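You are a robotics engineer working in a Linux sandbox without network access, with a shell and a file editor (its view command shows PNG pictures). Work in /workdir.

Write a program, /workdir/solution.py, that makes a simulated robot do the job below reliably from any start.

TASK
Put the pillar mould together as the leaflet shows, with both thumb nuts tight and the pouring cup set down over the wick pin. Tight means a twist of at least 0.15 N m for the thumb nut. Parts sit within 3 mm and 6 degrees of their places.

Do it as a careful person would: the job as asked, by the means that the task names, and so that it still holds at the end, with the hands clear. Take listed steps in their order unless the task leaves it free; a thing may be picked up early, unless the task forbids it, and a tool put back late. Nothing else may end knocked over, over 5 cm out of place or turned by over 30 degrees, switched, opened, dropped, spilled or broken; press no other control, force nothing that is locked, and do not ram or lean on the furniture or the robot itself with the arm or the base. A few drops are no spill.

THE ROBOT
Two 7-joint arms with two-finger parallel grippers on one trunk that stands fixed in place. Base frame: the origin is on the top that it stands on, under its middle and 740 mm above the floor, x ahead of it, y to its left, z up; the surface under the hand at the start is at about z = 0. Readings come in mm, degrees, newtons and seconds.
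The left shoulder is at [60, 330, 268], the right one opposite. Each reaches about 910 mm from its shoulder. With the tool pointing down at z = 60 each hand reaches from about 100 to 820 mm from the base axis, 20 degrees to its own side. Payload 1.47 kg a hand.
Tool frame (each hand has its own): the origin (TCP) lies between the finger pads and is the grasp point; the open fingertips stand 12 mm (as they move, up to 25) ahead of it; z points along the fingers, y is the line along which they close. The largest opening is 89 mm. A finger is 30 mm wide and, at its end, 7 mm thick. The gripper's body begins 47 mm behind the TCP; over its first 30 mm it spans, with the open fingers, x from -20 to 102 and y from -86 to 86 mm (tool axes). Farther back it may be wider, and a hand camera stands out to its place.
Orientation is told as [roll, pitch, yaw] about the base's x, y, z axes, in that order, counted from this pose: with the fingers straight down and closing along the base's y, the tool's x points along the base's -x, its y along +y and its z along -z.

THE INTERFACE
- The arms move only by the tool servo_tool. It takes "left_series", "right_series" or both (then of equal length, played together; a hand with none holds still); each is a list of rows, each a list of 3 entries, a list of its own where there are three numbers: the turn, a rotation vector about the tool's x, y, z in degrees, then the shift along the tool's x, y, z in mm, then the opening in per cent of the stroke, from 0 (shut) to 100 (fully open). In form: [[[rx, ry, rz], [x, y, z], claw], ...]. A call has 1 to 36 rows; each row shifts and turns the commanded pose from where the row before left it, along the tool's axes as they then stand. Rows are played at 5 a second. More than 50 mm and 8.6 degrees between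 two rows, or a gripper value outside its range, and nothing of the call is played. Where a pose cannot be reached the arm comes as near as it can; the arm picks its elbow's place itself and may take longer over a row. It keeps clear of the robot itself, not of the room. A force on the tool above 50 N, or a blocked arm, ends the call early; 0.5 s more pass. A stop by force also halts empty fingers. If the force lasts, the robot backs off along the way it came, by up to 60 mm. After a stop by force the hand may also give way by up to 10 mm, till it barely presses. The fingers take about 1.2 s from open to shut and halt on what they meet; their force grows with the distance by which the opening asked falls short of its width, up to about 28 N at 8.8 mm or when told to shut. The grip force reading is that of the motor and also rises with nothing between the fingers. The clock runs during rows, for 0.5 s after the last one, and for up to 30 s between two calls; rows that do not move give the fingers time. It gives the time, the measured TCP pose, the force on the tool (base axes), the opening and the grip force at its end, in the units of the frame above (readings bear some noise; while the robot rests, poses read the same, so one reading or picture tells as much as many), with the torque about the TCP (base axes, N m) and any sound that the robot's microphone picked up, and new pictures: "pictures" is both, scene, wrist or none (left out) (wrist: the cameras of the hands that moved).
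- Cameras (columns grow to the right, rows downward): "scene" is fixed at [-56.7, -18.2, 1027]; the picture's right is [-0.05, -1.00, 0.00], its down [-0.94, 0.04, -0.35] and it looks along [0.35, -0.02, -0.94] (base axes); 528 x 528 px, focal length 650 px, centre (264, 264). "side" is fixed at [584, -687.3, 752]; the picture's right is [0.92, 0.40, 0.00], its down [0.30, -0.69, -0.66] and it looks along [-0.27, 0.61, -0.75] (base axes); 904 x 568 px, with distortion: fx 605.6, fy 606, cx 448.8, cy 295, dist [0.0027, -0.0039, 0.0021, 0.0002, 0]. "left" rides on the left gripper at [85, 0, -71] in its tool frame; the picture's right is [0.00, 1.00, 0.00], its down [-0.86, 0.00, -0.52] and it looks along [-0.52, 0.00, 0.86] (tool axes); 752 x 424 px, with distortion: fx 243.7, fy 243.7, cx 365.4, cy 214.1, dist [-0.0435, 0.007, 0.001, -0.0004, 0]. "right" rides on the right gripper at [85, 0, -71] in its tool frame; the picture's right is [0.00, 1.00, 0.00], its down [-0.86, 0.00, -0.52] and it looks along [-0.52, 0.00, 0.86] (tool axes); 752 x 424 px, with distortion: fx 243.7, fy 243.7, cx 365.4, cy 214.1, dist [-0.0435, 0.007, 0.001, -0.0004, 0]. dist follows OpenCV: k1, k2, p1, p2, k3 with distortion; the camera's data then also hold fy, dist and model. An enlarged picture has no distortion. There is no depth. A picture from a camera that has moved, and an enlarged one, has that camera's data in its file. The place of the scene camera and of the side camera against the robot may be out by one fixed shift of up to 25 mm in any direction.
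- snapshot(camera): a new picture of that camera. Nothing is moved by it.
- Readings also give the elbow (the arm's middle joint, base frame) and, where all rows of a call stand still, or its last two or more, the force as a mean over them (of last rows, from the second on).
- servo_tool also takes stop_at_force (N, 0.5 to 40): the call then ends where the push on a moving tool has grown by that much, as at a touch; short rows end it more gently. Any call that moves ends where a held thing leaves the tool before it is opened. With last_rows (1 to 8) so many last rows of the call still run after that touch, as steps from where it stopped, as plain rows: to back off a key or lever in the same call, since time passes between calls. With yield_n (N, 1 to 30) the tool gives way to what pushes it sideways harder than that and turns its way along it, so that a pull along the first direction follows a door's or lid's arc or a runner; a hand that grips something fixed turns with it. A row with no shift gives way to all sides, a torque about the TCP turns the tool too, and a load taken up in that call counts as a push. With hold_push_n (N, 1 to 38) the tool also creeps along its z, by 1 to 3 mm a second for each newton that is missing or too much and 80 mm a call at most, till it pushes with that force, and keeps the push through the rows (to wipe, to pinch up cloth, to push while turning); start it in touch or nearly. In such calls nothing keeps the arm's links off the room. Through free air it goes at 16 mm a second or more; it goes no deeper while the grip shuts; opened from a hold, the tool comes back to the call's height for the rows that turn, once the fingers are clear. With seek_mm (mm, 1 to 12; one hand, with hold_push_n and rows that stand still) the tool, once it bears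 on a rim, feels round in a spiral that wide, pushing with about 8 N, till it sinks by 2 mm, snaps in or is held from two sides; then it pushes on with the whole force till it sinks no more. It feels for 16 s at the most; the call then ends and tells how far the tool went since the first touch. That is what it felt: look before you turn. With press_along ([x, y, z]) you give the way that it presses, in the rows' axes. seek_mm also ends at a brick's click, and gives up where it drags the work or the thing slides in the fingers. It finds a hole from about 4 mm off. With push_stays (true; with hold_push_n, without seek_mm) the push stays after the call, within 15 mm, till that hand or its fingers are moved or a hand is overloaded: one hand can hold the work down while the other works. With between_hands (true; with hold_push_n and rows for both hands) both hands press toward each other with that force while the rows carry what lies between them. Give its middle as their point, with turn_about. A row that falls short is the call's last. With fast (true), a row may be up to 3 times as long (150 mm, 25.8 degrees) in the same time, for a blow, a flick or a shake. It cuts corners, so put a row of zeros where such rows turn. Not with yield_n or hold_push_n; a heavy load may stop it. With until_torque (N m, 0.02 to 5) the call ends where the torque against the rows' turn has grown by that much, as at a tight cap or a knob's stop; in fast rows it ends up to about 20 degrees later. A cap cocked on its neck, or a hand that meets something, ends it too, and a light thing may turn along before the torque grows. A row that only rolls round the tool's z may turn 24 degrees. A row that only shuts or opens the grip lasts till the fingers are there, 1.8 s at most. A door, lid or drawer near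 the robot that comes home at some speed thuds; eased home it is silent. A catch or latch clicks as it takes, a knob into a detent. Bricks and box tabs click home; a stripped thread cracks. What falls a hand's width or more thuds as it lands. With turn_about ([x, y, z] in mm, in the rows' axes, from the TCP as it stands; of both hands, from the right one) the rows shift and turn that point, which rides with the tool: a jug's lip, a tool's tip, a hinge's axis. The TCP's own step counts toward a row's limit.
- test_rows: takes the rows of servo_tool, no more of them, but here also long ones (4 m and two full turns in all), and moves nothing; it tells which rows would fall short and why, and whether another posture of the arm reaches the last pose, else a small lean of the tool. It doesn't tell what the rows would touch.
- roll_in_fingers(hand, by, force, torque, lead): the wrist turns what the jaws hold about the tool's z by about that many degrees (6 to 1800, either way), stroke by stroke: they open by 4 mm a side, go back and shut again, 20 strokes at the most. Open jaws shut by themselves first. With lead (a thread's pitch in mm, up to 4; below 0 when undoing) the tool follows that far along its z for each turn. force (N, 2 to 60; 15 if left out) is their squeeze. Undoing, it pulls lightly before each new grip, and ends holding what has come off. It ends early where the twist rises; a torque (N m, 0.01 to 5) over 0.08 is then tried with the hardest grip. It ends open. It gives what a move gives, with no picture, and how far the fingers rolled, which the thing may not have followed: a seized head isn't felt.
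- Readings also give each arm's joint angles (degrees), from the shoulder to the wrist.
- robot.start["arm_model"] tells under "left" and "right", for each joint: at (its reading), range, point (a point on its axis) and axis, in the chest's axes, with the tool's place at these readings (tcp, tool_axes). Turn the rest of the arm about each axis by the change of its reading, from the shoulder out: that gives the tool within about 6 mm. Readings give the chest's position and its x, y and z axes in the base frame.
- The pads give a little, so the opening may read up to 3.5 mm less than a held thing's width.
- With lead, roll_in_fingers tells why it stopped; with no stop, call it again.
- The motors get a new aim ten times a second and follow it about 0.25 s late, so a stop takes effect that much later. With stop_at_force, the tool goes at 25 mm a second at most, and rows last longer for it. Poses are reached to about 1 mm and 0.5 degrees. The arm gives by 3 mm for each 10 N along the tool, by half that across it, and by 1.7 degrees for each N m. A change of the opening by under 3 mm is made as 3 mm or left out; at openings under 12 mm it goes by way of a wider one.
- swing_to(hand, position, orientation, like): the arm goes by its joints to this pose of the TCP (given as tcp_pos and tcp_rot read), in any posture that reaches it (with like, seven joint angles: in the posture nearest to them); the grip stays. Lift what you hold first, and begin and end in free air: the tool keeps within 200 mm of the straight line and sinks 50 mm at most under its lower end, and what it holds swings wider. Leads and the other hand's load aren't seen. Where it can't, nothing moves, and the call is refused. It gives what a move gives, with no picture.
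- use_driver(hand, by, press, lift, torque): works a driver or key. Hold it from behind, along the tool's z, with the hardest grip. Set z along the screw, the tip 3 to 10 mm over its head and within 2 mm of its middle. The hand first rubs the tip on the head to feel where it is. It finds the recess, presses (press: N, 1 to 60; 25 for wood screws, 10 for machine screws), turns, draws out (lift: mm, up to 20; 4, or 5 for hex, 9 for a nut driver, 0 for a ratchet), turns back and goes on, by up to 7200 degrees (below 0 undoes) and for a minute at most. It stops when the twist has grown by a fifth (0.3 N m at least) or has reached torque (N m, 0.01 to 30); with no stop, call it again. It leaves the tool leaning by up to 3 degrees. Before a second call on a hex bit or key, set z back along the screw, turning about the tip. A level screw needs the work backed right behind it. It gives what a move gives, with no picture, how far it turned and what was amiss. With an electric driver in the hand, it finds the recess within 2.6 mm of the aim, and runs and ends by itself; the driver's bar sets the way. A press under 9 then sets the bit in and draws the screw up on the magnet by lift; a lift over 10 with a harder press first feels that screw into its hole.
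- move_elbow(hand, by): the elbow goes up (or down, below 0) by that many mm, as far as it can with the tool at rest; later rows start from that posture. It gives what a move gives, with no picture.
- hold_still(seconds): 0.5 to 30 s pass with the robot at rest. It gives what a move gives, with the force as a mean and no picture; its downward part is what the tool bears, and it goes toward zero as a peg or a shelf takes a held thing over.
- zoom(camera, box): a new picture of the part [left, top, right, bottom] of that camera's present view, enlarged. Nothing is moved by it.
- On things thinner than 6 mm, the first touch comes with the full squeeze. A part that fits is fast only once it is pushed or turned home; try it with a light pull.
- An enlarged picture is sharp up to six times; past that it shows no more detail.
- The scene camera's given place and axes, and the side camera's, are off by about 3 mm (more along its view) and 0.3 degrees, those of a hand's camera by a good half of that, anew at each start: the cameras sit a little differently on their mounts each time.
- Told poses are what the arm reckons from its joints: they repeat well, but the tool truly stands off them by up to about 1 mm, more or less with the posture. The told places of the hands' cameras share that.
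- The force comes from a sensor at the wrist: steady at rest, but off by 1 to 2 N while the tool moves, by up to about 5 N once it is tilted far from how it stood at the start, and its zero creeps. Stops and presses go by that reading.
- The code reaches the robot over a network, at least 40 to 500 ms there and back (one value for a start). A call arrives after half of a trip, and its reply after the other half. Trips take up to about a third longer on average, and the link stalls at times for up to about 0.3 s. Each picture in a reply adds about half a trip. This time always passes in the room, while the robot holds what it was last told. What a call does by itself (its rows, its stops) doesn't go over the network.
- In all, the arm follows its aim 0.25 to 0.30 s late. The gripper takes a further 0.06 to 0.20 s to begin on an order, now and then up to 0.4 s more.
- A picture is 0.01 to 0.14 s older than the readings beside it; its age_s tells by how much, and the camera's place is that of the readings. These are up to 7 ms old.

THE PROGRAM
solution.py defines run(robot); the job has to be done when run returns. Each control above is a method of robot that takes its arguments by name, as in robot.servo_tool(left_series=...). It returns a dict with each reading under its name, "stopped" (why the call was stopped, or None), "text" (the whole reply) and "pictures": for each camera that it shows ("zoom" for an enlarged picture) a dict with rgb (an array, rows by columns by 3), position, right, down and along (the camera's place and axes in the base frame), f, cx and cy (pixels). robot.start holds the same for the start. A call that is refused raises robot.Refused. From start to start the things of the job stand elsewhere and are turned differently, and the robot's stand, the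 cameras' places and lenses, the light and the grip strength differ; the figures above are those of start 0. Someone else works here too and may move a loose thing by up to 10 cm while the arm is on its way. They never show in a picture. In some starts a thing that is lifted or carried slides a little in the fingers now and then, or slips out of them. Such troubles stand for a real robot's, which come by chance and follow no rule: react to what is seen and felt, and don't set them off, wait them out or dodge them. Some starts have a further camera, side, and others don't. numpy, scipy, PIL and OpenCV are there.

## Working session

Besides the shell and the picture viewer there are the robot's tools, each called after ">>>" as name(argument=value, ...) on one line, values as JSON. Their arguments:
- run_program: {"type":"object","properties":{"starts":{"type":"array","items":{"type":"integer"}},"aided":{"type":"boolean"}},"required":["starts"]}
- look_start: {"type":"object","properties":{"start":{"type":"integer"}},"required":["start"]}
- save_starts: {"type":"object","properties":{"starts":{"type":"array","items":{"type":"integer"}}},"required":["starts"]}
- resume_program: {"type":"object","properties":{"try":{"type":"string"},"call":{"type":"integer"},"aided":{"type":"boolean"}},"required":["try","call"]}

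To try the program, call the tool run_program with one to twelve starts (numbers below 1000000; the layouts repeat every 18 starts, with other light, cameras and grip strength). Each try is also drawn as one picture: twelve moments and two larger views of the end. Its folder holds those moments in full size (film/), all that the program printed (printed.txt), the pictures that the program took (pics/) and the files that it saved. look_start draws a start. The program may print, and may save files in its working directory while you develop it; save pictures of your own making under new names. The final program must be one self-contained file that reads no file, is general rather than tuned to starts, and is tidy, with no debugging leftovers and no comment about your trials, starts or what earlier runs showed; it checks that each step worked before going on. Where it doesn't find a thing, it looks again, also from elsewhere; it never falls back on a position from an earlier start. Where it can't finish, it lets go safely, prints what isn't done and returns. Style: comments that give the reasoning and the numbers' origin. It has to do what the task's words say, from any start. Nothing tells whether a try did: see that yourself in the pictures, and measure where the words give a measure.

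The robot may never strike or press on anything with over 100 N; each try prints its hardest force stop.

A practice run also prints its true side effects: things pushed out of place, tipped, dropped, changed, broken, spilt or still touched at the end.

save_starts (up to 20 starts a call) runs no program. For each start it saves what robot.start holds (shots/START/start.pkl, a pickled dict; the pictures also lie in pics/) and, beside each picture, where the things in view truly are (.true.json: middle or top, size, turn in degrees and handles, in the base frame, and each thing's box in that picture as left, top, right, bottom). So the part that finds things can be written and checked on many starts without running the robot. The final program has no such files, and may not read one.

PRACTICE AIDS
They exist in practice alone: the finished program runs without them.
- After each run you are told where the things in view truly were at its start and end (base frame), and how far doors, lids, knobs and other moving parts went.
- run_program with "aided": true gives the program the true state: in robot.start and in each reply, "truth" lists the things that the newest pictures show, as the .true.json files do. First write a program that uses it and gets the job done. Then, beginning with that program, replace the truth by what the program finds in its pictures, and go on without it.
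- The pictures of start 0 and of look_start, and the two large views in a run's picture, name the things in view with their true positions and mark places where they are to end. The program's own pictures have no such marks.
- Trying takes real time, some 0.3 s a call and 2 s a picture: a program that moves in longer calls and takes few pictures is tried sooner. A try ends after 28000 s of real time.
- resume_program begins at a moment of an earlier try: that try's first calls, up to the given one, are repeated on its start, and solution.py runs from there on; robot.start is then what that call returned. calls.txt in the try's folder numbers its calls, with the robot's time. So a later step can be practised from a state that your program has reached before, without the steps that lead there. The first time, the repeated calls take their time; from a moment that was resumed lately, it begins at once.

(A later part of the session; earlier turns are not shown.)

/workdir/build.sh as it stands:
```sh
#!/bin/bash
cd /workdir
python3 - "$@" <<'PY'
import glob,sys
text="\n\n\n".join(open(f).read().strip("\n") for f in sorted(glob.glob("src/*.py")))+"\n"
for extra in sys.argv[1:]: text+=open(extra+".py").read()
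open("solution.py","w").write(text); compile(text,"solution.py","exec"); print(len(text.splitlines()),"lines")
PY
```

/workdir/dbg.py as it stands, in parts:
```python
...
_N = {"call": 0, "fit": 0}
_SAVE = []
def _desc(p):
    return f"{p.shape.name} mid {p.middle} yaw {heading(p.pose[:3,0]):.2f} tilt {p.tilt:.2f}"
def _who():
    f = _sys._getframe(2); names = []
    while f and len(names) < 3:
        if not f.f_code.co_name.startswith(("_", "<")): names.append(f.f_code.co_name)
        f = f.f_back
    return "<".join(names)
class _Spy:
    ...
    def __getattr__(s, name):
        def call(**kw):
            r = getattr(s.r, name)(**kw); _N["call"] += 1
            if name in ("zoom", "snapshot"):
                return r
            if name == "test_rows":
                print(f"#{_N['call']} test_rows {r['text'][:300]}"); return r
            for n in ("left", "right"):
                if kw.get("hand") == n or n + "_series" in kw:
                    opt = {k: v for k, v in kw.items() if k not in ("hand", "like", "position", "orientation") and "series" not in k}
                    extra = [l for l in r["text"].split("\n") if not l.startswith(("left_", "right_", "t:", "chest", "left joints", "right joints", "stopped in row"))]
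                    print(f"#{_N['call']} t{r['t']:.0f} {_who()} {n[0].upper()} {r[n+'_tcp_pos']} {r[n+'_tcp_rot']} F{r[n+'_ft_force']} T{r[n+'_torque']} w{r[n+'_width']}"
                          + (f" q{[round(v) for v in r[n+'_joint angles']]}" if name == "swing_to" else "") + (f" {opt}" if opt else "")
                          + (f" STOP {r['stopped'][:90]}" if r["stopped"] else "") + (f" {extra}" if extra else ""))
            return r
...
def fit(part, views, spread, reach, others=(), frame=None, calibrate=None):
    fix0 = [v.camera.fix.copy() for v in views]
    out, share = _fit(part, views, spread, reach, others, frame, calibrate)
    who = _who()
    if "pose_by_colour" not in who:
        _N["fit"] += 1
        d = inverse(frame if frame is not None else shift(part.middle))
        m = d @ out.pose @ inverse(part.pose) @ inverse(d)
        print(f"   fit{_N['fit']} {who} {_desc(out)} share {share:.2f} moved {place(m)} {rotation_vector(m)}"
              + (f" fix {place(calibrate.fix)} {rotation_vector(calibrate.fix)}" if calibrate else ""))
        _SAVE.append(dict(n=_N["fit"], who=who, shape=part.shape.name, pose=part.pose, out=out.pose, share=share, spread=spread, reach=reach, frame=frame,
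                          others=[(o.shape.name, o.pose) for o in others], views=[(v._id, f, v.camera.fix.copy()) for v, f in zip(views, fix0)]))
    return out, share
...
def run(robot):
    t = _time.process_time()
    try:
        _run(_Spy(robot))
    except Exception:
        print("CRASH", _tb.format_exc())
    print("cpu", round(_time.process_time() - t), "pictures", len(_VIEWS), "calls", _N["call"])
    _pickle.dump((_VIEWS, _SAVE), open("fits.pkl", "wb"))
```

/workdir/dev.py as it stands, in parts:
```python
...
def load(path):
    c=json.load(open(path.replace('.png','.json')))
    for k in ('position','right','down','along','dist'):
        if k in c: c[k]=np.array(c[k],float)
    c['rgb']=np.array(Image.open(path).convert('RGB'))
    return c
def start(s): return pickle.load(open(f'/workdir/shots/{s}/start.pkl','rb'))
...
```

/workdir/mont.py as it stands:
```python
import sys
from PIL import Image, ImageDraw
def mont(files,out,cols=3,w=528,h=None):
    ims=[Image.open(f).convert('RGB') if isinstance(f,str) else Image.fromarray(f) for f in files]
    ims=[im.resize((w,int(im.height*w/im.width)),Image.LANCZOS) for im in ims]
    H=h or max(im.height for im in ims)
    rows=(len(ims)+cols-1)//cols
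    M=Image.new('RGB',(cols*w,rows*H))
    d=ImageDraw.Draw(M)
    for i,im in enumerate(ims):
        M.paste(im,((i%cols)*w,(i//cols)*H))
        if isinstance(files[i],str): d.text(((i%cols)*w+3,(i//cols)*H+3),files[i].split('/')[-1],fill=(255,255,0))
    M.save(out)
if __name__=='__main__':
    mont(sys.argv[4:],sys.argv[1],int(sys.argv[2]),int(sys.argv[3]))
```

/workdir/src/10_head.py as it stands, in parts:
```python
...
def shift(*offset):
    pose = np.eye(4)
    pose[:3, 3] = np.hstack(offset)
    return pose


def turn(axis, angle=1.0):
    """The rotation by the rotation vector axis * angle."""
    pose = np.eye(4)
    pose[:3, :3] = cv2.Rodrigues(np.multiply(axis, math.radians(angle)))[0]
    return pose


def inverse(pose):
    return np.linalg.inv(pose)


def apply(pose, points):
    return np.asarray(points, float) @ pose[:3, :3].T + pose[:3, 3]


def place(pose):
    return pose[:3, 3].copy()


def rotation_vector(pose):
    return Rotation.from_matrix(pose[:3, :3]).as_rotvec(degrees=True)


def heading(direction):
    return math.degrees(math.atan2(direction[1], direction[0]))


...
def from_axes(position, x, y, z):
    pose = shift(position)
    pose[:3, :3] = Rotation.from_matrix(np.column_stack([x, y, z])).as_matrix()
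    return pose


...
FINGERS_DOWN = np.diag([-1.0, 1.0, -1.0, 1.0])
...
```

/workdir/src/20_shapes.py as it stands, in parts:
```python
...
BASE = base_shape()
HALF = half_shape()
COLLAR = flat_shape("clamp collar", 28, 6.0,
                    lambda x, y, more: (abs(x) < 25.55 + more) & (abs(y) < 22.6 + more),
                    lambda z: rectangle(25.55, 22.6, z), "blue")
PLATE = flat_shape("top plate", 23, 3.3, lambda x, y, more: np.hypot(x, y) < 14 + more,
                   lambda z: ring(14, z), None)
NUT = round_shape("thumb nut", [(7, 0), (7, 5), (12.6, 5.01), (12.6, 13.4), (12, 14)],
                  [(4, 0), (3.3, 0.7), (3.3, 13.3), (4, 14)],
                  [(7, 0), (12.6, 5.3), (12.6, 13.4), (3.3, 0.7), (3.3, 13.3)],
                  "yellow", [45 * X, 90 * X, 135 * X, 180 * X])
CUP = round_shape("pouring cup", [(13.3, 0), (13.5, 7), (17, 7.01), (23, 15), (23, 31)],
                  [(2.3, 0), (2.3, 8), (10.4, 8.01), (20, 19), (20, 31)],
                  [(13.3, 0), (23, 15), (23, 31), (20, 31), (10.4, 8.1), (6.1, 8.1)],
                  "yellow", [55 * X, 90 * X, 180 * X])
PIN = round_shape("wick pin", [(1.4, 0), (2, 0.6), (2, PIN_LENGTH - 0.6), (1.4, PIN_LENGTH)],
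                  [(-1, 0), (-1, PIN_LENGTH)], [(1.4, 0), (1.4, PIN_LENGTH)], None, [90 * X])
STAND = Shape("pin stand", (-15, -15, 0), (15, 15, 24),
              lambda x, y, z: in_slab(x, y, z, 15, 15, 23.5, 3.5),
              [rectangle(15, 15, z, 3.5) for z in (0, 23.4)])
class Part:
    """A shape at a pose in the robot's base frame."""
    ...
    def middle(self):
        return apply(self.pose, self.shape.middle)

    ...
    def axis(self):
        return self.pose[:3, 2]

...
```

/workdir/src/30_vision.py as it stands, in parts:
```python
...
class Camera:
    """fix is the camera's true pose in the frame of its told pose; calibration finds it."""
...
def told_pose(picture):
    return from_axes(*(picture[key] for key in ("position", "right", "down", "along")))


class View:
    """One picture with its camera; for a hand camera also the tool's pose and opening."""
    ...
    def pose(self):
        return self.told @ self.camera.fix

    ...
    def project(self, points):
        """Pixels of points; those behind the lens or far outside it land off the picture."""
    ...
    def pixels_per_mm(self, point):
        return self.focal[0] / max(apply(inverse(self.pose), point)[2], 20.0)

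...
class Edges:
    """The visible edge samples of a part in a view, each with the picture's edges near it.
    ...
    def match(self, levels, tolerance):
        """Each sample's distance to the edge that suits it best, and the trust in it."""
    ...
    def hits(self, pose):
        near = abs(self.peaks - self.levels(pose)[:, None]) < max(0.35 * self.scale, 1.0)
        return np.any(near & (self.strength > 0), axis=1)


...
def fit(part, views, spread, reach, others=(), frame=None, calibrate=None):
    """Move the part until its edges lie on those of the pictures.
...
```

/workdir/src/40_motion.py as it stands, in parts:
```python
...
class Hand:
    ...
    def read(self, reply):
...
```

```bash
cd /workdir; cut -c1-230 runs/006_start0/printed.txt | sed -n 1,135p | grep -v "swing<" | sed 's/play<//; s/{.stop_at_force.: /{/; s/stopped in row.*//'
```

```text
   fit1 find_base<run<run mould base mid [361.34 -68.59  65.33] yaw 90.06 tilt 0.13 share 0.97 moved [-2.66  3.41 -4.17] [0.11 0.07 0.06]
   fit2 calibrate<run<run mould base mid [361.94 -71.04  69.5 ] yaw -89.99 tilt 0.00 share 0.91 moved [ 0.6  -2.45 -0.  ] [ 0.    0.   -0.05] fix [0.94 0.8  1.06] [ 0.14  0.05 -0.15]
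   fit3 calibrate<run<run mould base mid [362.9  -69.54  69.5 ] yaw -89.81 tilt 0.00 share 0.95 moved [ 0.97  1.5  -0.  ] [-0.    0.    0.18] fix [ 0.56  1.09 -3.49] [ 0.09 -0.   -0.05]
   fit4 by_colour [285.68 268.57] mould half mid [294.72 267.72  48.99] yaw 141.70 tilt 0.03 score 0.95
   fit5 by_colour [ 229.   -100.81] mould half mid [ 234.29 -103.95   48.13] yaw -165.73 tilt 0.08 score 0.96
   fit6 by_colour [ 299.5  -288.82] clamp collar mid [ 297.82 -290.27   18.07] yaw -89.85 tilt 0.51 score 0.88
   fit7 by_colour [460.63 182.06] thumb nut mid [448.49 169.41  21.73] yaw 136.87 tilt 89.99 score 0.53
   fit8 by_colour [460.63 182.06] pouring cup mid [460.49 182.88  24.49] yaw 0.00 tilt 0.04 score 0.84
   fit9 by_colour [ 492.42 -406.55] thumb nut mid [ 492.25 -406.79   16.52] yaw -0.01 tilt 0.07 score 0.90
   fit10 by_colour [ 492.42 -406.55] pouring cup mid [ 496.55 -387.98   32.13] yaw -91.92 tilt 90.01 score 0.22
   fit11 by_colour [457.44 -33.12] thumb nut mid [455.89 -32.86  18.5 ] yaw 69.62 tilt 44.97 score 0.68
   fit12 by_colour [457.44 -33.12] pouring cup mid [464.68 -51.21  32.06] yaw -83.52 tilt 89.99 score 0.24
   fit13 find_plate<survey<run top plate mid [ 404.12 -289.36   21.43] yaw 90.11 tilt 0.31 share 0.99 moved [0.12 0.18 4.43] [0.29 0.09 0.11]
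   fit14 find_pin<survey<run wick pin mid [412.89  79.32  74.31] yaw -89.81 tilt 0.16 share 0.99 moved [ 0.48 -1.3  -0.2 ] [0.09 0.13 0.  ]
#33 t67 set_opening<pick L [399.9, 220.0, 329.9] [0.0, 0.0, 179.9] F[0.3, 0.4, 0.0] T[-0.07, 0.04, -0.01] w21.7
   fit15 refit<confirm<pick wick pin mid [411.87  79.39  73.75] yaw -89.45 tilt 0.26 share 0.77 moved [-1.02  0.07 -0.55] [-0.05  0.13  0.36]
   fit16 refit<confirm<pick wick pin mid [411.73  79.58  65.89] yaw -89.87 tilt 4.30 share 0.82 moved [-1.16  0.26 -8.42] [-3.98 -1.95  0.01]
#37 t74 feel<pick L [411.5, 79.2, 172.4] [-0.1, 0.1, -179.6] F[0.3, 0.0, 0.0] T[0.0, 0.05, 0.0] w21.7 {4}
   fit17 refit<confirm<pick wick pin mid [412.13  78.88  74.  ] yaw -88.67 tilt 0.21 share 0.84 moved [ 0.26 -0.51  0.24] [-0.17 -0.1   0.78]
#39 t76 move<pick L [412.8, 79.2, 172.7] [-0.1, 0.2, -178.6] F[0.2, 0.0, 0.0] T[-0.01, 0.04, 0.0] w21.7
#40 t78 feel<pick L [412.4, 79.1, 131.2] [-0.1, 0.2, -178.6] F[0.1, 0.1, 0.5] T[-0.02, 0.01, 0.0] w21.7 {4}
#41 t80 set_opening<pick L [412.2, 79.2, 130.7] [-0.1, 0.1, -178.6] F[0.1, 0.1, -0.1] T[-0.02, 0.01, 0.0] w4.0
#42 t82 feel<pick L [412.4, 79.4, 161.2] [-0.1, 0.1, -178.6] F[-0.1, 0.5, -0.2] T[-0.07, -0.01, -0.01] w4.0 {12}
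#43 t84 move<travel L [412.1, 79.0, 287.2] [-0.1, 0.1, -178.6] F[0.4, 0.2, -0.3] T[-0.04, 0.07, -0.01] w4.0
   fit18 sight<insert<do wick pin mid [361.26 -70.13 230.8 ] yaw -89.70 tilt 0.50 share 0.73 moved [ 0.51 -0.84 -1.25] [ 0.32 -0.53  0.  ]
   fit19 sight<insert<do mould base mid [362.36 -71.24  69.5 ] yaw -90.01 tilt 0.01 share 0.93 moved [-0.54 -1.7  -0.  ] [ 0.   -0.01 -0.2 ]
#47 t88 move<insert L [361.7, -71.9, 285.9] [-0.2, 0.8, 179.9] F[0.1, 0.4, -0.2] T[-0.06, 0.01, -0.01] w4.0
#48 t94 feel<insert L [360.6, -72.2, 148.8] [0.2, 0.7, 179.9] F[0.2, 0.4, 0.0] T[-0.07, 0.03, 0.0] w4.0 {4}
   fit20 sight<insert<do wick pin mid [357.93 -72.97  92.23] yaw -90.16 tilt 1.50 share 0.85 moved [-1.14 -0.29  0.55] [-0.26 -1.43 -0.02]
   fit21 sight<insert<do mould base mid [362.02 -70.92  69.49] yaw -90.02 tilt 0.01 share 0.92 moved [-0.34  0.32 -0.  ] [ 0.    0.   -0.01]
#51 t96 move<insert L [361.2, -72.3, 149.6] [-0.1, 2.5, 179.9] F[0.2, 0.5, 0.1] T[-0.08, 0.03, -0.01] w4.0
#52 t98 move<insert L [362.3, -71.4, 148.5] [-0.1, 1.9, 180.0] F[0.0, 0.2, -0.3] T[-0.03, -0.01, -0.01] w4.0
#53 t99 feel<insert L [362.3, -71.8, 145.8] [-0.1, 1.9, 179.9] F[-0.1, 0.5, 0.7] T[-0.06, -0.03, -0.01] w4.0 {4} STOP 
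#54 t100 move<insert L [362.2, -71.8, 148.5] [-0.1, 2.5, -179.6] F[0.2, 0.3, -0.2] T[-0.05, 0.03, -0.01] w4.0
   fit22 sight<insert<do wick pin mid [362.05 -72.21  90.63] yaw -89.67 tilt 3.08 share 0.90 moved [-0.35 -0.12  1.04] [-0.11  2.84 -0.  ]
   fit23 sight<insert<do mould base mid [361.77 -71.1   69.49] yaw -89.99 tilt 0.01 share 0.93 moved [-0.25 -0.18  0.  ] [0.   0.   0.03]
#57 t103 move<insert L [362.9, -72.1, 149.2] [-0.3, -0.4, -179.6] F[0.1, 0.3, -0.3] T[-0.05, 0.02, -0.01] w4.0
#58 t106 feel<insert L [362.7, -71.5, 130.9] [-0.5, -0.7, -179.6] F[0.5, 0.2, 0.5] T[0.03, 0.04, -0.01] w4.0 {4} STOP 
#59 t107 set_opening<release L [362.7, -71.5, 130.9] [-0.5, -0.7, -179.6] F[0.2, -0.1, 0.0] T[0.0, 0.02, -0.01] w12.7
#60 t109 move<release L [362.0, -71.7, 192.8] [-0.5, -0.7, -179.6] F[-0.2, 0.0, 0.1] T[-0.02, -0.03, -0.01] w12.7
   fit24 do<run<run wick pin mid [360.06 -69.58  74.98] yaw -89.64 tilt 2.81 share 0.83 moved [-1.42  0.63  1.15] [-1.16  2.56  0.01]
#62 t112 set_opening<pick L [361.9, -71.8, 192.4] [-0.5, -0.7, -179.6] F[-0.2, 0.1, -0.1] T[-0.01, -0.03, -0.01] w67.6
   fit25 refit<confirm<pick mould half mid [ 232.71 -105.16   48.84] yaw -166.00 tilt 0.06 share 0.86 moved [-1.58 -1.21  0.71] [-0.11  0.04 -0.28]
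#66 t122 feel<pick L [234.1, -110.9, 125.2] [0.0, 0.1, 103.9] F[-0.1, 0.1, 0.1] T[-0.02, -0.01, -0.01] w67.6 {4}
   fit26 refit<confirm<pick mould half mid [ 232.8  -105.09   48.38] yaw -165.98 tilt 0.09 share 0.91 moved [ 0.09  0.07 -0.45] [-0.03  0.01  0.02]
#68 t124 move<pick L [234.0, -110.9, 124.4] [0.1, 0.1, 103.9] F[0.2, 0.4, -0.1] T[-0.05, 0.02, -0.01] w67.6
#69 t126 feel<pick L [234.1, -110.8, 92.5] [0.0, 0.0, 103.9] F[0.4, -0.1, 0.0] T[0.01, 0.05, -0.01] w67.6 {4}
#70 t128 set_opening<pick L [234.4, -110.5, 93.3] [0.0, 0.1, 104.0] F[0.1, 0.5, 0.5] T[-0.07, 0.04, -0.01] w46.0
#71 t130 feel<pick L [233.9, -111.2, 122.5] [-0.1, 0.2, 104.0] F[0.0, 0.0, -1.1] T[-0.01, 0.0, -0.02] w46.0 {12}
#72 t132 move<travel L [233.8, -110.4, 253.1] [-0.1, 0.1, 104.0] F[0.0, 0.1, -0.9] T[-0.02, 0.01, -0.02] w46.0
   fit27 sight<insert<do mould half mid [349.16 -70.73 206.46] yaw 90.39 tilt 0.80 share 0.61 moved [-2.02  0.28  0.9 ] [-0.28  0.63 -0.31]
   fit28 sight<insert<do mould base mid [362.06 -71.03  69.49] yaw -90.01 tilt 0.01 share 0.91 moved [ 0.28  0.07 -0.  ] [-0.   -0.   -0.01]
#76 t138 move<insert L [339.4, -71.6, 253.3] [-0.2, -0.8, -0.4] F[0.3, 0.2, -0.7] T[-0.03, 0.06, -0.01] w46.0
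#77 t144 feel<insert L [338.4, -71.8, 124.2] [-0.2, -0.7, -0.4] F[0.3, 0.0, -0.3] T[0.0, 0.05, -0.01] w46.0 {4}
   fit29 sight<insert<do mould half mid [345.8  -71.11  78.39] yaw 90.10 tilt 0.27 share 0.63 moved [ 0.29  0.11 -0.22] [-0.05 -0.08 -0.16]
   fit30 sight<insert<do mould base mid [361.86 -71.03  69.49] yaw -89.93 tilt 0.01 share 0.94 moved [-0.2 -0.   0. ] [ 0.   -0.    0.08]
#80 t146 move<insert L [341.8, -72.0, 124.1] [-0.2, -0.8, -0.3] F[-0.2, 0.1, -0.6] T[-0.02, -0.02, -0.01] w46.0
#81 t148 move<insert L [342.9, -71.6, 123.5] [-0.7, -0.2, -0.4] F[-0.1, 0.6, -0.6] T[-0.09, -0.01, -0.01] w46.0
#82 t150 feel<insert L [343.8, -71.7, 115.8] [-0.6, -0.3, -0.3] F[0.9, 0.5, -1.2] T[-0.03, -0.07, 0.01] w46.0 {8} STOP 
#83 t151 move<insert L [342.2, -72.0, 124.5] [-0.1, -0.4, -0.8] F[0.4, 0.3, -1.0] T[-0.05, 0.06, -0.01] w46.0
#84 t152 move<insert L [342.7, -71.5, 123.6] [-0.6, -0.8, -0.2] F[0.2, 0.1, -0.7] T[-0.02, 0.04, -0.01] w46.0
   fit31 sight<insert<do mould half mid [350.6  -71.03  77.46] yaw 90.20 tilt 0.45 share 0.61 moved [ 0.06  0.03 -0.05] [ 0.   -0.05 -0.02]
   fit32 sight<insert<do mould base mid [362.24 -70.89  69.49] yaw -89.92 tilt 0.01 share 0.92 moved [0.38 0.14 0.  ] [ 0.   -0.    0.01]
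#87 t155 move<insert L [342.8, -71.5, 123.6] [-0.6, -0.8, -0.3] F[0.3, 0.2, -0.7] T[-0.03, 0.05, -0.02] w46.0
#88 t157 feel<insert L [343.6, -71.9, 111.4] [-0.4, -0.8, -0.2] F[-0.8, 1.0, 4.4] T[0.15, 0.12, 0.01] w46.0 {8}
#89 t159 set_opening<release L [343.6, -71.9, 111.3] [-0.4, -0.8, -0.3] F[0.1, 0.2, 0.3] T[-0.03, 0.01, -0.01] w59.3
#90 t161 move<release L [343.6, -71.1, 192.6] [-0.4, -0.8, -0.2] F[0.1, 0.2, -0.3] T[-0.03, 0.02, -0.01] w59.3
   fit33 do<run<run mould half mid [350.74 -71.76  66.34] yaw 89.95 tilt 0.08 share 0.87 moved [-0.63 -0.41  0.43] [ 0.05  0.23 -0.36]
#93 t167 set_opening<pick R [440.4, -400.0, 400.0] [-0.2, 0.0, -180.0] F[0.1, -0.3, 0.1] T[0.05, 0.02, 0.02] w68.0
   fit34 refit<confirm<pick mould half mid [294.67 269.67  48.82] yaw 141.57 tilt 0.05 share 0.94 moved [-0.05  1.95 -0.18] [ 0.02  0.02 -0.13]
#97 t176 feel<pick R [290.8, 264.9, 125.2] [0.1, 0.0, -128.4] F[-0.2, -0.1, 0.2] T[0.02, -0.03, 0.02] w68.0 {4}
   fit35 refit<confirm<pick mould half mid [294.93 269.35  48.33] yaw 141.64 tilt 0.12 share 0.96 moved [ 0.26 -0.32 -0.49] [ 0.   -0.12  0.07]
#99 t178 move<pick R [290.8, 265.0, 125.3] [0.1, 0.0, -128.4] F[-0.1, -0.3, 0.4] T[0.05, -0.02, 0.02] w68.0
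#100 t180 feel<pick R [291.2, 264.5, 92.7] [0.1, 0.0, -128.4] F[0.0, -0.1, 0.0] T[0.03, -0.01, 0.02] w68.0 {4}
#101 t182 set_opening<pick R [291.5, 264.7, 93.8] [0.0, 0.1, -128.4] F[-0.2, -1.0, 2.5] T[0.0, 0.01, 0.02] w46.0
#102 t185 feel<pick R [291.1, 264.9, 122.9] [0.1, 0.1, -128.4] F[-0.1, -0.2, -0.6] T[0.04, -0.02, 0.02] w46.0 {12}
#103 t186 move<travel R [290.7, 265.0, 253.5] [0.0, 0.1, -128.4] F[0.1, -0.2, -0.7] T[0.04, 0.01, 0.03] w46.0
   fit36 sight<insert<do mould half mid [381.48 -69.92 202.47] yaw -89.40 tilt 2.65 share 0.56 moved [-6.47  0.46  6.33] [-0.54  2.6  -0.39]
   fit37 sight<insert<do mould base mid [362.81 -69.41  69.49] yaw -89.82 tilt 0.01 share 0.94 moved [0.57 1.48 0.  ] [-0.  -0.   0.1]
#107 t193 move<insert R [374.9, -69.5, 259.7] [-0.3, -2.7, -0.4] F[-0.1, -0.4, -0.7] T[0.07, -0.02, 0.03] w46.0
#108 t197 feel<insert R [376.0, -69.4, 193.0] [-0.7, -2.7, -0.4] F[0.0, -0.3, -0.7] T[0.06, -0.02, 0.02] w46.0 {4} STOP 
CRASH Traceback (most recent call last):
  File "solution.py", line 1543, in run
    _run(_Spy(robot))
    ~~~~^^^^^^^^^^^^^
  File "solution.py", line 1474, in run
    Job(robot).run()
    ~~~~~~~~~~~~~~^^
  File "solution.py", line 1468, in run
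    self.do(step)
    ~~~~~~~^^^^^^
  File "solution.py", line 1454, in do
    self.insert(hand, step, seat)
    ~~~~~~~~~~~^^^^^^^^^^^^^^^^^^
  File "solution.py", line 1421, in insert
    raise Setback(f"the {step.name} touched something above its place")
<run_path>.Setback: the second mould half touched something above its place

cpu 17 pictures 42 calls 108
```

```bash
cd /workdir; cat > vt.py <<'EOF'
"""offline tools: F=Fits(run); F.show([n..],out); F.views(n)"""
import sys,time,pickle,glob
exec(''.join(open(f).read()+'\n' for f in sorted(glob.glob('/workdir/src/[1-5]*.py'))))
import dev
from mont import mont
np.set_printoptions(precision=2,suppress=True,linewidth=200)
SH={s.name:s for s in (BASE,HALF,COLLAR,PLATE,NUT,CUP,PIN,STAND)}
def overlay(view,parts,others=()):
    im=np.clip(view.rgb,0,255).astype(np.uint8).copy()
    for part in parts:
        e=Edges(part,view,[o for o in (*others,*parts) if o is not part],0.7,False)
        if not len(e.local): continue
        for a,o in zip(view.project(apply(part.pose,e.local)),e.hits(part.pose)): cv2.circle(im,(int(a[0]*8),int(a[1]*8)),9,(0,255,0) if o else (255,0,0),-1,cv2.LINE_AA,3)
    return im
def desc(p): return f"{p.shape.name} mid {p.middle.round(2)} yaw {heading(p.pose[:3,0]):.2f} tilt {p.tilt:.2f} axis {p.axis.round(2)}"
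def rundir(r): return glob.glob(f'/workdir/runs/{int(r):03d}_*')[0]
class Fits:
    def __init__(s,r):
        s.V,S=pickle.load(open(rundir(r)+'/fits.pkl','rb')); s.S={f['n']:f for f in S}
    def view(s,i,fix=None):
        pic,name,tool,width,gain,call=s.V[i]; pic=dict(pic); pic['rgb']=cv2.imdecode(pic['rgb'],1)
        c=Camera(name)
        if fix is not None: c.fix=fix
        return View(pic,c,tool,width,gain)
    def get(s,n):
        f=s.S[n]; sh=SH[f['shape']]
        return Part(sh,f['pose']),Part(sh,f['out']),[s.view(i,b) for i,a,b in f['views']],[Part(SH[a],p) for a,p in f['others']],f
    def show(s,ns,out='/workdir/v/f.png',cols=2,w=600,crop=True):
        ims=[]
        for n in ns:
            a,b,views,others,f=s.get(n)
            for v in views: ims.append(cropped(overlay(v,[b],others),v,b) if crop else overlay(v,[b],others))
        tile(ims,out,cols,w)
def cropped(im,v,p,m=25):
    px=v.project(p.skin); lo=np.clip(px.min(0)-m,0,v.size).astype(int); hi=np.clip(px.max(0)+m,0,v.size).astype(int)
    return im[lo[1]:hi[1],lo[0]:hi[0]] if (hi-lo).min()>10 else im
def tile(ims,out='/workdir/v/f.png',cols=3,h=420):
    ims=[cv2.resize(i,None,fx=min(h/i.shape[0],1.8*h/i.shape[1]),fy=min(h/i.shape[0],1.8*h/i.shape[1]),interpolation=cv2.INTER_AREA if i.shape[0]>h else cv2.INTER_CUBIC) for i in ims]
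    rows=[np.hstack([np.pad(i,((0,h+2-i.shape[0]),(0,3),(0,0))) for i in ims[k:k+cols]]) for k in range(0,len(ims),cols)]
    W=max(r.shape[1] for r in rows); cv2.imwrite(out,np.vstack([np.pad(r,((0,0),(0,W-r.shape[1]),(0,0))) for r in rows])[...,::-1])
if __name__=='__main__':
    Fits(sys.argv[1]).show([int(a) for a in sys.argv[2].split(',')],cols=int(sys.argv[3]) if len(sys.argv)>3 else 4,w=int(sys.argv[4]) if len(sys.argv)>4 else 420)
EOF
python3 - <<'EOF'
p='/workdir/dbg.py'; s=open(p).read()
s=s.replace('''_SAVE = []
''','''_SAVE = []
_LOG = []
_print = print
def print(*a):
    _LOG.append(" ".join(map(str, a))); _print(*a)
def _log(*a): _LOG.append(" ".join(map(str, a)))
def _v(a, n=1): return "(" + ",".join(f"{x:.{n}f}" for x in a) + ")"
''')
s=s.replace('print(f"#','_log(f"#').replace('print(f"   fit','_log(f"   fit')
s=s.replace('''{r[n+'_tcp_pos']} {r[n+'_tcp_rot']} F{r[n+'_ft_force']} T{r[n+'_torque']} w''','''{_v(r[n+'_tcp_pos'])} {_v(r[n+'_tcp_rot'])} F{_v(r[n+'_ft_force'])} Tz{r[n+'_torque'][2]} w''')
s=s.replace('''not f.f_code.co_name.startswith(("_", "<"))''','''not f.f_code.co_name.startswith(("_", "<", "play", "run", "refit"))''').replace("len(names) < 3","len(names) < 2")
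s=s.replace('''(f" {opt}" if opt else "")''','''"".join(f" {k[:4]}={v}" for k, v in opt.items())''')
s=s.replace('''f" STOP {r['stopped'][:90]}" if r["stopped"] else ""''','''(" TOUCH" if "as much as was asked" in r["stopped"] else f" STOP {r['stopped'][:200]}") if r["stopped"] else ""''')
s=s.replace('''mid {p.middle} yaw''','''{_v(p.middle, 2)} yaw''').replace('''moved {place(m)} {rotation_vector(m)}''','''moved {_v(place(m))} {_v(rotation_vector(m))}''')
s=s.replace('''    _pickle.dump(''','''    open("log.txt", "w").write("\\n".join(_LOG) + "\\n")
    _pickle.dump(''')
s=s.replace('print("CRASH", _tb.format_exc())','print("CRASH", "\\n".join(l for l in _tb.format_exc().split("\\n") if not l.strip().startswith(("~", "^")))[-700:])')
open(p,'w').write(s)
EOF
python3 vt.py 6 20,27,36,11,24,33 3 420
```

```text
(no output)
```

View /workdir/v/f.png

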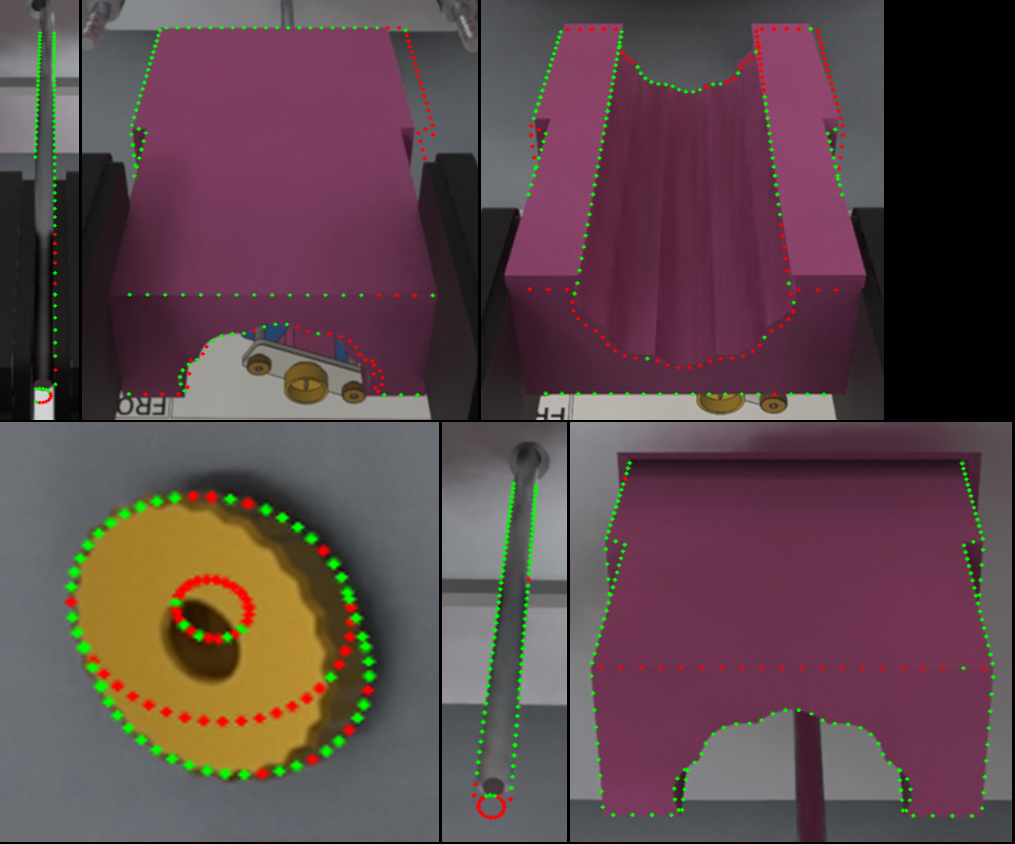

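```bash
cd /workdir; cat > t3.py <<'EOF'
from vt import *
F=Fits(6)
ims=[]
for n in (27,36):
    a,b,views,others,f=F.get(n); v=views[0]
    for sp in ((3,1.5,3,1,5,1),(5,5,5,5,5,5)):
        p,sh=fit(a,views,sp,5,others,frame=f['frame']); L=inverse(v.tool)@p.pose
        print(n,sp,round(sh,2),apply(L,(0,17,62)),rotation_vector(L@inverse(inverse(v.tool)@a.pose)),'was',apply(inverse(v.tool)@a.pose,(0,17,62)))
    ims.append(cropped(overlay(v,[p],others),v,p))
for n in (18,20,22):
    a,b,views,others,f=F.get(n); v=views[0]; print(v.focal,v.size,v.pixels_per_mm(a.middle))
    for z in (0,125):
        c=v.project(apply(a.pose,(0,0,z))).astype(int); im=np.pad(np.clip(v.rgb,0,255).astype(np.uint8),((40,40),(40,40),(0,0)))[c[1]+10:c[1]+70,c[0]+20:c[0]+60]
        ims.append(im)
tile(ims,cols=8,h=330)
for i in (5,10,20,30,35):
    v=F.view(i); print(F.V[i][-1],F.V[i][1],place(v.tool))
EOF
python3 t3.py; grep -E "^#(1[0-9]|3[0-9]) " runs/006_start0/printed.txt | cut -c1-150 | head -12
```

```text
27 (3, 1.5, 3, 1, 5, 1) 0.56 [-7.72 -0.77 29.64] [-0.23  3.66 -0.58] was [ 0.29  0.23 22.91]
27 (5, 5, 5, 5, 5, 5) 0.6 [-9.2  -0.81 31.12] [ 0.3   4.38 -0.16] was [ 0.29  0.23 22.91]
36 (3, 1.5, 3, 1, 5, 1) 0.56 [-6.33  0.39 29.75] [-0.56  2.56 -0.66] was [-0.3  -0.22 23.48]
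36 (5, 5, 5, 5, 5, 5) 0.56 [-6.59  0.36 30.01] [-0.62  2.79 -0.84] was [-0.3  -0.22 23.48]
[685.4 685.4] [752 421] 4.4929031645896575
[680.5 680.5] [752 421] 4.494327396214916
[699.5 699.5] [752 421] 4.572341045161522
10 left [359.82 -69.32 199.25]
22 right [ 400.13 -219.22  330.34]
35 left [411.    78.41 194.6 ]
67 left [ 232.39 -111.21  124.88]
85 left [342.81 -71.38 122.94]
#11 t26 swing<travel<calibrate L [361.5, -68.6, 200.3] [-0.1, -0.2, -120.1] F[-0.1, 0.0, -0.1] T[0.01, 0.0, 0.0] w88.7 q[58, 7, -5, 113, 1, 60, 112]
#13 t30 swing<travel<make_way_for L [439.9, 400.5, 400.4] [0.0, 0.0, 179.9] F[-0.1, -0.2, 0.1] T[0.03, -0.01, 0.0] w88.7 q[-10, -16, 0, 105, 0, 91, -1
#14 t34 swing<travel<calibrate R [362.0, -70.9, 199.8] [-0.2, 0.1, -20.2] F[0.0, -0.1, -0.1] T[0.03, 0.0, 0.0] w88.7 q[37, -12, 3, 134, 1, 58, -120]
#16 t38 swing<travel<calibrate R [361.8, -71.2, 200.8] [-0.2, 0.0, -140.2] F[0.3, -0.1, -0.1] T[0.01, 0.04, 0.0] w88.7 q[37, -12, 3, 134, 1, 58, 0]
#18 t42 swing<travel<calibrate R [362.1, -71.4, 200.4] [-0.2, -0.1, 100.2] F[0.1, 0.0, 0.2] T[0.0, 0.02, 0.01] w88.7 q[39, -12, 2, 134, 0, 57, 120]
#32 t65 swing<travel<make_way_for R [440.4, -398.8, 400.1] [-0.1, 0.0, -179.9] F[0.1, -0.1, 0.1] T[0.02, 0.03, 0.01] w88.7 q[-10, -16, 0, 105, 0, 91, 
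#33 t67 play<set_opening<pick L [399.9, 220.0, 329.9] [0.0, 0.0, 179.9] F[0.3, 0.4, 0.0] T[-0.07, 0.04, -0.01] w21.7
#34 t69 swing<travel<pick L [412.6, 78.9, 194.6] [-0.1, 0.0, 119.9] F[0.1, -0.5, -0.3] T[0.06, 0.02, 0.0] w21.7 q[30, -5, 6, 128, 0, 57, -25]
#36 t72 swing<travel<pick L [412.0, 79.5, 192.1] [0.0, 0.1, -179.5] F[-0.1, 0.0, 0.0] T[0.0, -0.01, -0.01] w21.7 q[27, -5, 9, 128, 1, 56, 35]
#37 t74 play<feel<pick L [411.5, 79.2, 172.4] [-0.1, 0.1, -179.6] F[0.3, 0.0, 0.0] T[0.0, 0.05, 0.0] w21.7 {'stop_at_force': 4}
#39 t76 play<move<pick L [412.8, 79.2, 172.7] [-0.1, 0.2, -178.6] F[0.2, 0.0, 0.0] T[-0.01, 0.04, 0.0] w21.7
```

View /workdir/v/f.png

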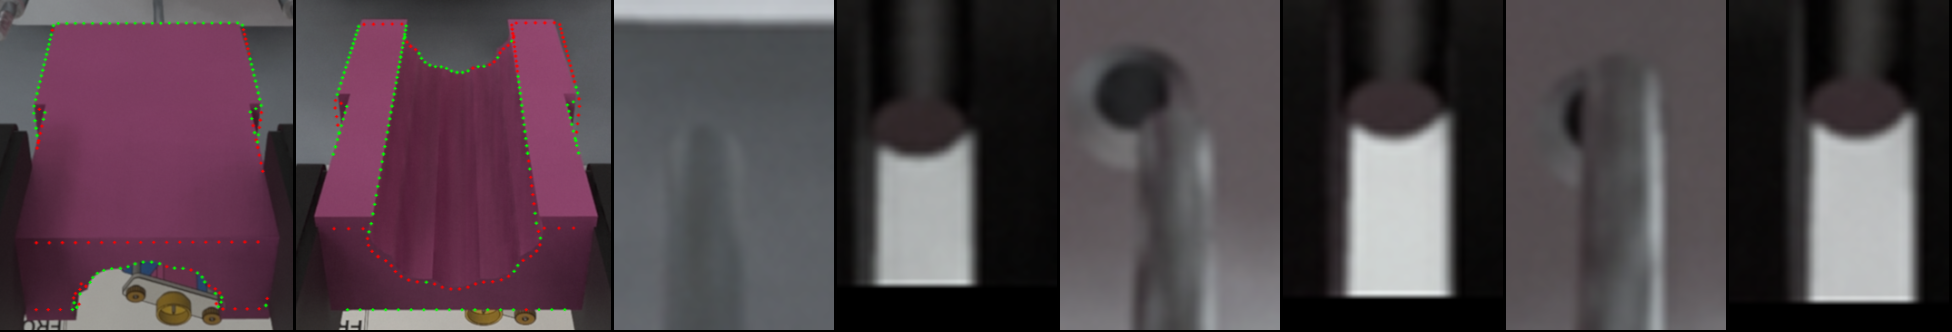

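```bash
cd /workdir; cat > t3.py <<'EOF'
from vt import *
F=Fits(6)
ims=[]
for n in (27,29,36):
    a,b,views,others,f=F.get(n); v=views[0]
    if n==29: a=Part(HALF,v.tool@inverse(F.get(27)[2][0].tool)@F.get(27)[0].pose)
    for sc in ((.92,1,1),(.94,1,1),(.92,1.03,1),(.92,1,1.03),(.92,1.03,1.03)):
        S=shift(0,11,40)@np.diag([*sc,1])@shift(0,-11,-40)
        p,sh=fit(Part(HALF,a.pose@S),views,(3,1.5,3,1,5,1),5,others,frame=f['frame']); q=Part(HALF,p.pose@inverse(S)); L=inverse(v.tool)@q.pose
        print(n,sc,round(sh,2),apply(L,(0,17,62)),rotation_vector(L@inverse(inverse(v.tool)@a.pose)),'was',apply(inverse(v.tool)@a.pose,(0,17,62)))
        if sc==(.92,1,1): ims.append(cropped(overlay(v,[p],others),v,p))
tile(ims,cols=8,h=420)
for i in range(2,42,4):
    pic=F.V[i][0]; print(F.V[i][-1],F.V[i][1],pic['position'],pic['right'],pic['along'],pic.get('age_s'))
EOF
python3 t3.py
```

```text
27 (0.92, 1, 1) 0.96 [-0.29 -0.89 22.43] [ 0.19  0.06 -0.4 ] was [ 0.29  0.23 22.91]
27 (0.94, 1, 1) 0.9 [-2.11 -0.75 24.32] [ 0.44  0.81 -0.09] was [ 0.29  0.23 22.91]
27 (0.92, 1.03, 1) 0.89 [-0.58 -0.94 22.41] [ 0.09  0.01 -0.36] was [ 0.29  0.23 22.91]
27 (0.92, 1, 1.03) 0.76 [ 0.25 -0.88 22.63] [ 0.04 -1.14 -0.49] was [ 0.29  0.23 22.91]
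27 (0.92, 1.03, 1.03) 0.76 [-0.04 -0.96 22.54] [-0.08 -1.15 -0.55] was [ 0.29  0.23 22.91]
29 (0.92, 1, 1) 0.92 [-0.25 -0.78 22.41] [ 0.38  0.07 -0.18] was [ 0.29  0.23 22.91]
29 (0.94, 1, 1) 0.92 [-2.23 -0.72 24.5 ] [ 0.46  0.9  -0.08] was [ 0.29  0.23 22.91]
29 (0.92, 1.03, 1) 0.92 [-0.85 -0.86 22.83] [ 0.25  0.18 -0.15] was [ 0.29  0.23 22.91]
29 (0.92, 1, 1.03) 0.81 [ 0.32 -0.76 22.71] [ 0.39 -1.14 -0.21] was [ 0.29  0.23 22.91]
29 (0.92, 1.03, 1.03) 0.72 [ 0.11 -0.79 22.42] [ 0.33 -1.15 -0.21] was [ 0.29  0.23 22.91]
36 (0.92, 1, 1) 0.97 [ 0.3   0.42 23.33] [ 0.04 -0.18 -0.09] was [-0.3  -0.22 23.48]
36 (0.94, 1, 1) 0.91 [-1.38  0.43 25.06] [ 0.04  0.41 -0.17] was [-0.3  -0.22 23.48]
36 (0.92, 1.03, 1) 0.9 [ 0.05  0.42 23.86] [ 0.04 -0.33 -0.05] was [-0.3  -0.22 23.48]
36 (0.92, 1, 1.03) 0.9 [ 0.41  0.39 23.98] [ 0.02 -1.01  0.05] was [-0.3  -0.22 23.48]
36 (0.92, 1.03, 1.03) 0.82 [ 0.13  0.41 24.79] [ 0.06 -1.37 -0.01] was [-0.3  -0.22 23.48]
4 right [ 484.9 -219.4  400.3] [ 0. -1.  0.] [-0.52 -0.   -0.86] 0.04
12 left [403.6   4.2 270.5] [ 0.86 -0.5  -0.  ] [-0.26 -0.45 -0.85] 0.026
22 right [ 485.5 -219.7  401.1] [ 0. -1. -0.] [-0.52  0.   -0.86] 0.042
26 right [ 485.6 -219.7  401.1] [ 0. -1. -0.] [-0.52  0.   -0.86] 0.024
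30 right [ 485.6 -219.7  401.1] [ 0. -1. -0.] [-0.52  0.   -0.86] 0.018
45 left [446.2 -69.8 357.7] [ 0.01 -1.   -0.  ] [-0.51 -0.   -0.86] 0.036
55 left [442.7 -71.9 222.2] [ 0.01 -1.   -0.  ] [-0.48 -0.   -0.88] 0.026
67 left [ 253.8 -194.1  195.9] [-0.97 -0.24  0.  ] [-0.12  0.5  -0.86] 0.044
79 left [251.5 -71.9 193.9] [ 0.01  1.   -0.  ] [ 0.53 -0.01 -0.85] 0.026
95 right [251.8 342.2 266. ] [0.87 0.5  0.  ] [ 0.26 -0.45 -0.86] 0.031
```

View /workdir/v/f.png

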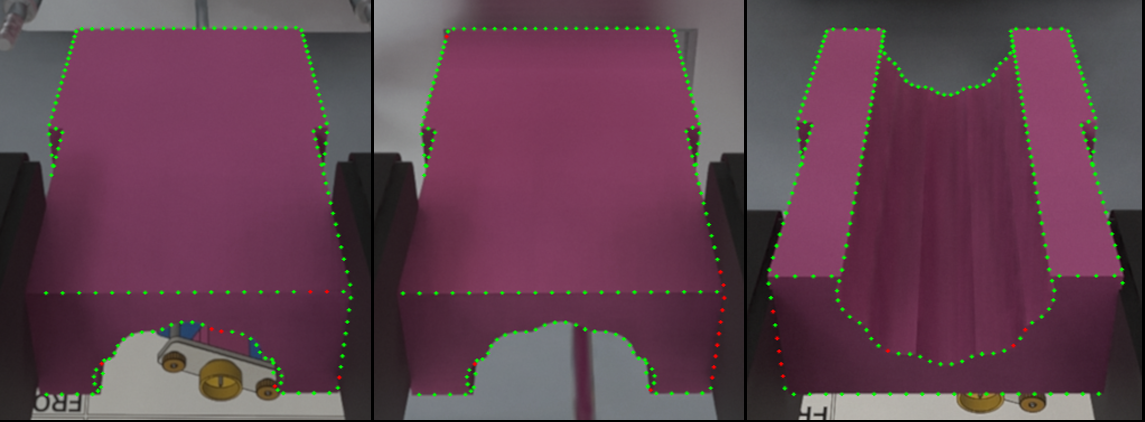

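```bash
cd /workdir; cat > t3.py <<'EOF'
from vt import *
import re
F=Fits(6)
R={}
for l in open(rundir(6)+'/printed.txt'):
    m=re.match(r'#(\d+) t\d+ \S+ ([LR]) (\[.*?\]) (\[.*?\])',l)
    if m: R[int(m[1])]=(m[2],eval(m[3]),eval(m[4]))
last=None
for pic,name,tool,width,gain,call in F.V[2:]:
    k=max(c for c in R if c<call and R[c][0]==name[0].upper())
    if k==last: continue
    last=k
    _,p,r=R[k]; T=shift(p)@turn(Z,r[2])@turn(Y,r[1])@turn(X,r[0])@FINGERS_DOWN
    M=inverse(T)@told_pose(pic)
    print(call,name,p,round(r[2]),'d world',pic['position']-apply(T,(85,0,-71)),'tool',place(M)-(85,0,-71),rotation_vector(M@inverse(from_axes((0,0,0),(0,1,0),(-.856,0,-.517),(-.517,0,.856)))))
print(repr(pic['position']),['%.6f'%a for a in pic['along']])
for s in range(0,18,3):
    S=dev.start(s)
    for n in ('left','right'):
        p,r=S[n+'_tcp_pos'],S[n+'_tcp_rot'];T=shift(p)@turn(Z,r[2])@turn(Y,r[1])@turn(X,r[0])@FINGERS_DOWN; M=inverse(T)@told_pose(S['pictures'][n]); print(s,n,place(M),M[:3,2].round(3),round(S['pictures'][n]['f'],1),end=' | ')
    print()
EOF
python3 t3.py
```

```text
4 right [400.1, -220.2, 329.6] -180 d world [-0.08  0.65 -0.45] tool [-0.08 -0.65  0.45] [-0.04 -0.02  0.01]
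8 left [361.4, -68.3, 199.5] 0 d world [-1.5 -1.3 -0.3] tool [ 1.5 -1.3  0.3] [-0.18 -0.11 -0.07]
10 left [361.7, -68.8, 199.6] 120 d world [-0.91 -0.77 -0.45] tool [0.21 1.17 0.45] [ 0.   -0.02  0.06]
12 left [361.5, -68.6, 200.3] -120 d world [-0.76 -0.89 -0.5 ] tool [-1.15 -0.21  0.51] [-0.04  0.02  0.07]
15 right [362.0, -70.9, 199.8] -20 d world [-0.23  0.46 -0.55] tool [0.37 0.35 0.55] [-0.   -0.04 -0.  ]
17 right [361.8, -71.2, 200.8] -140 d world [-0.06  0.68 -0.3 ] tool [ 0.39 -0.56  0.3 ] [-0.02 -0.03 -0.06]
19 right [362.1, -71.4, 200.4] 100 d world [ 0.07  0.72 -0.25] tool [-0.7  -0.2   0.25] [-0.    0.04 -0.  ]
22 right [400.5, -219.9, 330.5] -180 d world [-0.   0.3 -0.4] tool [ 0.  -0.3  0.4] [-0.06  0.04  0.08]
23 left [399.7, 219.5, 329.7] 180 d world [-0.6   0.12 -0.2 ] tool [-0.6  -0.12  0.2 ] [-0.13 -0.   -0.06]
25 right [400.5, -219.9, 330.5] -180 d world [ 0.1  0.3 -0.4] tool [ 0.1 -0.3  0.4] [-0.06  0.03  0.08]
27 left [399.7, 219.5, 329.7] 180 d world [-0.6   0.12 -0.2 ] tool [-0.6  -0.12  0.2 ] [-0.12 -0.   -0.06]
28 right [400.5, -219.9, 330.5] -180 d world [ 0.1  0.3 -0.4] tool [ 0.1 -0.3  0.4] [-0.06  0.03  0.08]
31 left [399.7, 219.5, 329.7] 180 d world [-0.6   0.12 -0.2 ] tool [-0.6  -0.12  0.2 ] [-0.12 -0.   -0.06]
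35 left [412.6, 78.9, 194.6] 120 d world [-0.46 -0.45  0.1 ] tool [ 0.16  0.63 -0.1 ] [-0.02  0.12 -0.11]
38 left [411.5, 79.2, 172.4] -180 d world [-0.77 -0.77 -0.25] tool [-0.78  0.76  0.25] [-0.03  0.05  0.04]
45 left [362.8, -69.5, 287.2] -180 d world [-1.23 -0.64 -0.94] tool [-1.24  0.64  0.93] [-0.02  0.05  0.01]
49 left [360.6, -72.2, 148.8] 180 d world [-0.63 -0.4  -0.53] tool [-0.63  0.4   0.53] [-0.05  0.07 -0.01]
55 left [362.2, -71.8, 148.5] -180 d world [-1.32 -0.55 -0.94] tool [-1.36  0.54  0.88] [ 0.03 -0.05 -0.02]
61 left [362.0, -71.7, 192.8] -180 d world [-0.86 -1.08 -0.75] tool [-0.86  1.08  0.75] [-0.   -0.02  0.03]
64 left [233.8, -104.0, 195.3] 40 d world [-0.5  -0.92 -0.55] tool [ 0.98 -0.39  0.55] [-0.01  0.01 -0.06]
67 left [234.1, -110.9, 125.2] 104 d world [-0.69 -0.81 -0.45] tool [0.62 0.86 0.45] [-0.03 -0.03 -0.02]
74 left [342.5, -71.1, 252.8] 0 d world [-1.35 -0.98 -0.6 ] tool [ 1.35 -0.97  0.6 ] [ 0.03 -0.05  0.02]
78 left [338.4, -71.8, 124.2] 0 d world [-1.14 -0.85 -0.46] tool [ 1.14 -0.85  0.44] [-0.02 -0.07 -0.03]
85 left [342.7, -71.5, 123.6] 0 d world [-0.62 -0.54 -0.8 ] tool [ 0.63 -0.54  0.8 ] [ 0.02 -0.04  0.08]
91 left [343.6, -71.1, 192.6] 0 d world [-1.22 -0.8  -0.4 ] tool [ 1.22 -0.8   0.39] [-0.02  0.01  0.06]
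95 right [293.5, 268.0, 194.2] -60 d world [0.93 0.66 0.8 ] tool [ 0.11  1.14 -0.8 ] [-0.06  0.11  0.17]
98 right [290.8, 264.9, 125.2] -128 d world [ 0.2   0.31 -0.4 ] tool [ 0.37 -0.04  0.4 ] [-0.02  0.04  0.04]
105 right [381.7, -70.6, 253.7] 0 d world [-0.1   0.77 -0.1 ] tool [0.1  0.77 0.1 ] [ 0.02 -0.06  0.05]
array([296.7, -69.9, 324.6]) ['0.517900', '-0.000700', '-0.855400']
0 left [ 85.7   -0.85 -70.9 ] [-0.52  0.    0.86] 243.7 | 0 right [ 85.5    0.38 -70.6 ] [-0.52  0.    0.85] 243.7 | 
3 left [ 85.88  -1.6  -70.25] [-0.52  0.    0.85] 243.7 | 3 right [ 85.3    0.68 -70.5 ] [-0.52  0.    0.85] 243.7 | 
6 left [ 84.8    1.18 -70.3 ] [-0.52  0.    0.86] 243.7 | 6 right [ 84.7  -0.4 -70.7] [-0.52  0.    0.86] 243.7 | 
9 left [ 86.4    0.05 -70.6 ] [-0.52 -0.    0.86] 243.7 | 9 right [ 85.    0.3 -70.4] [-0.52 -0.    0.86] 243.7 | 
12 left [ 84.57   1.65 -70.55] [-0.52 -0.    0.86] 243.7 | 12 right [ 84.7  -0.4 -70.7] [-0.52 -0.    0.86] 243.7 | 
15 left [ 83.88  -0.82 -70.75] [-0.52  0.    0.86] 243.7 | 15 right [ 85.2    0.15 -70.9 ] [-0.52  0.    0.86] 243.7 | 
```

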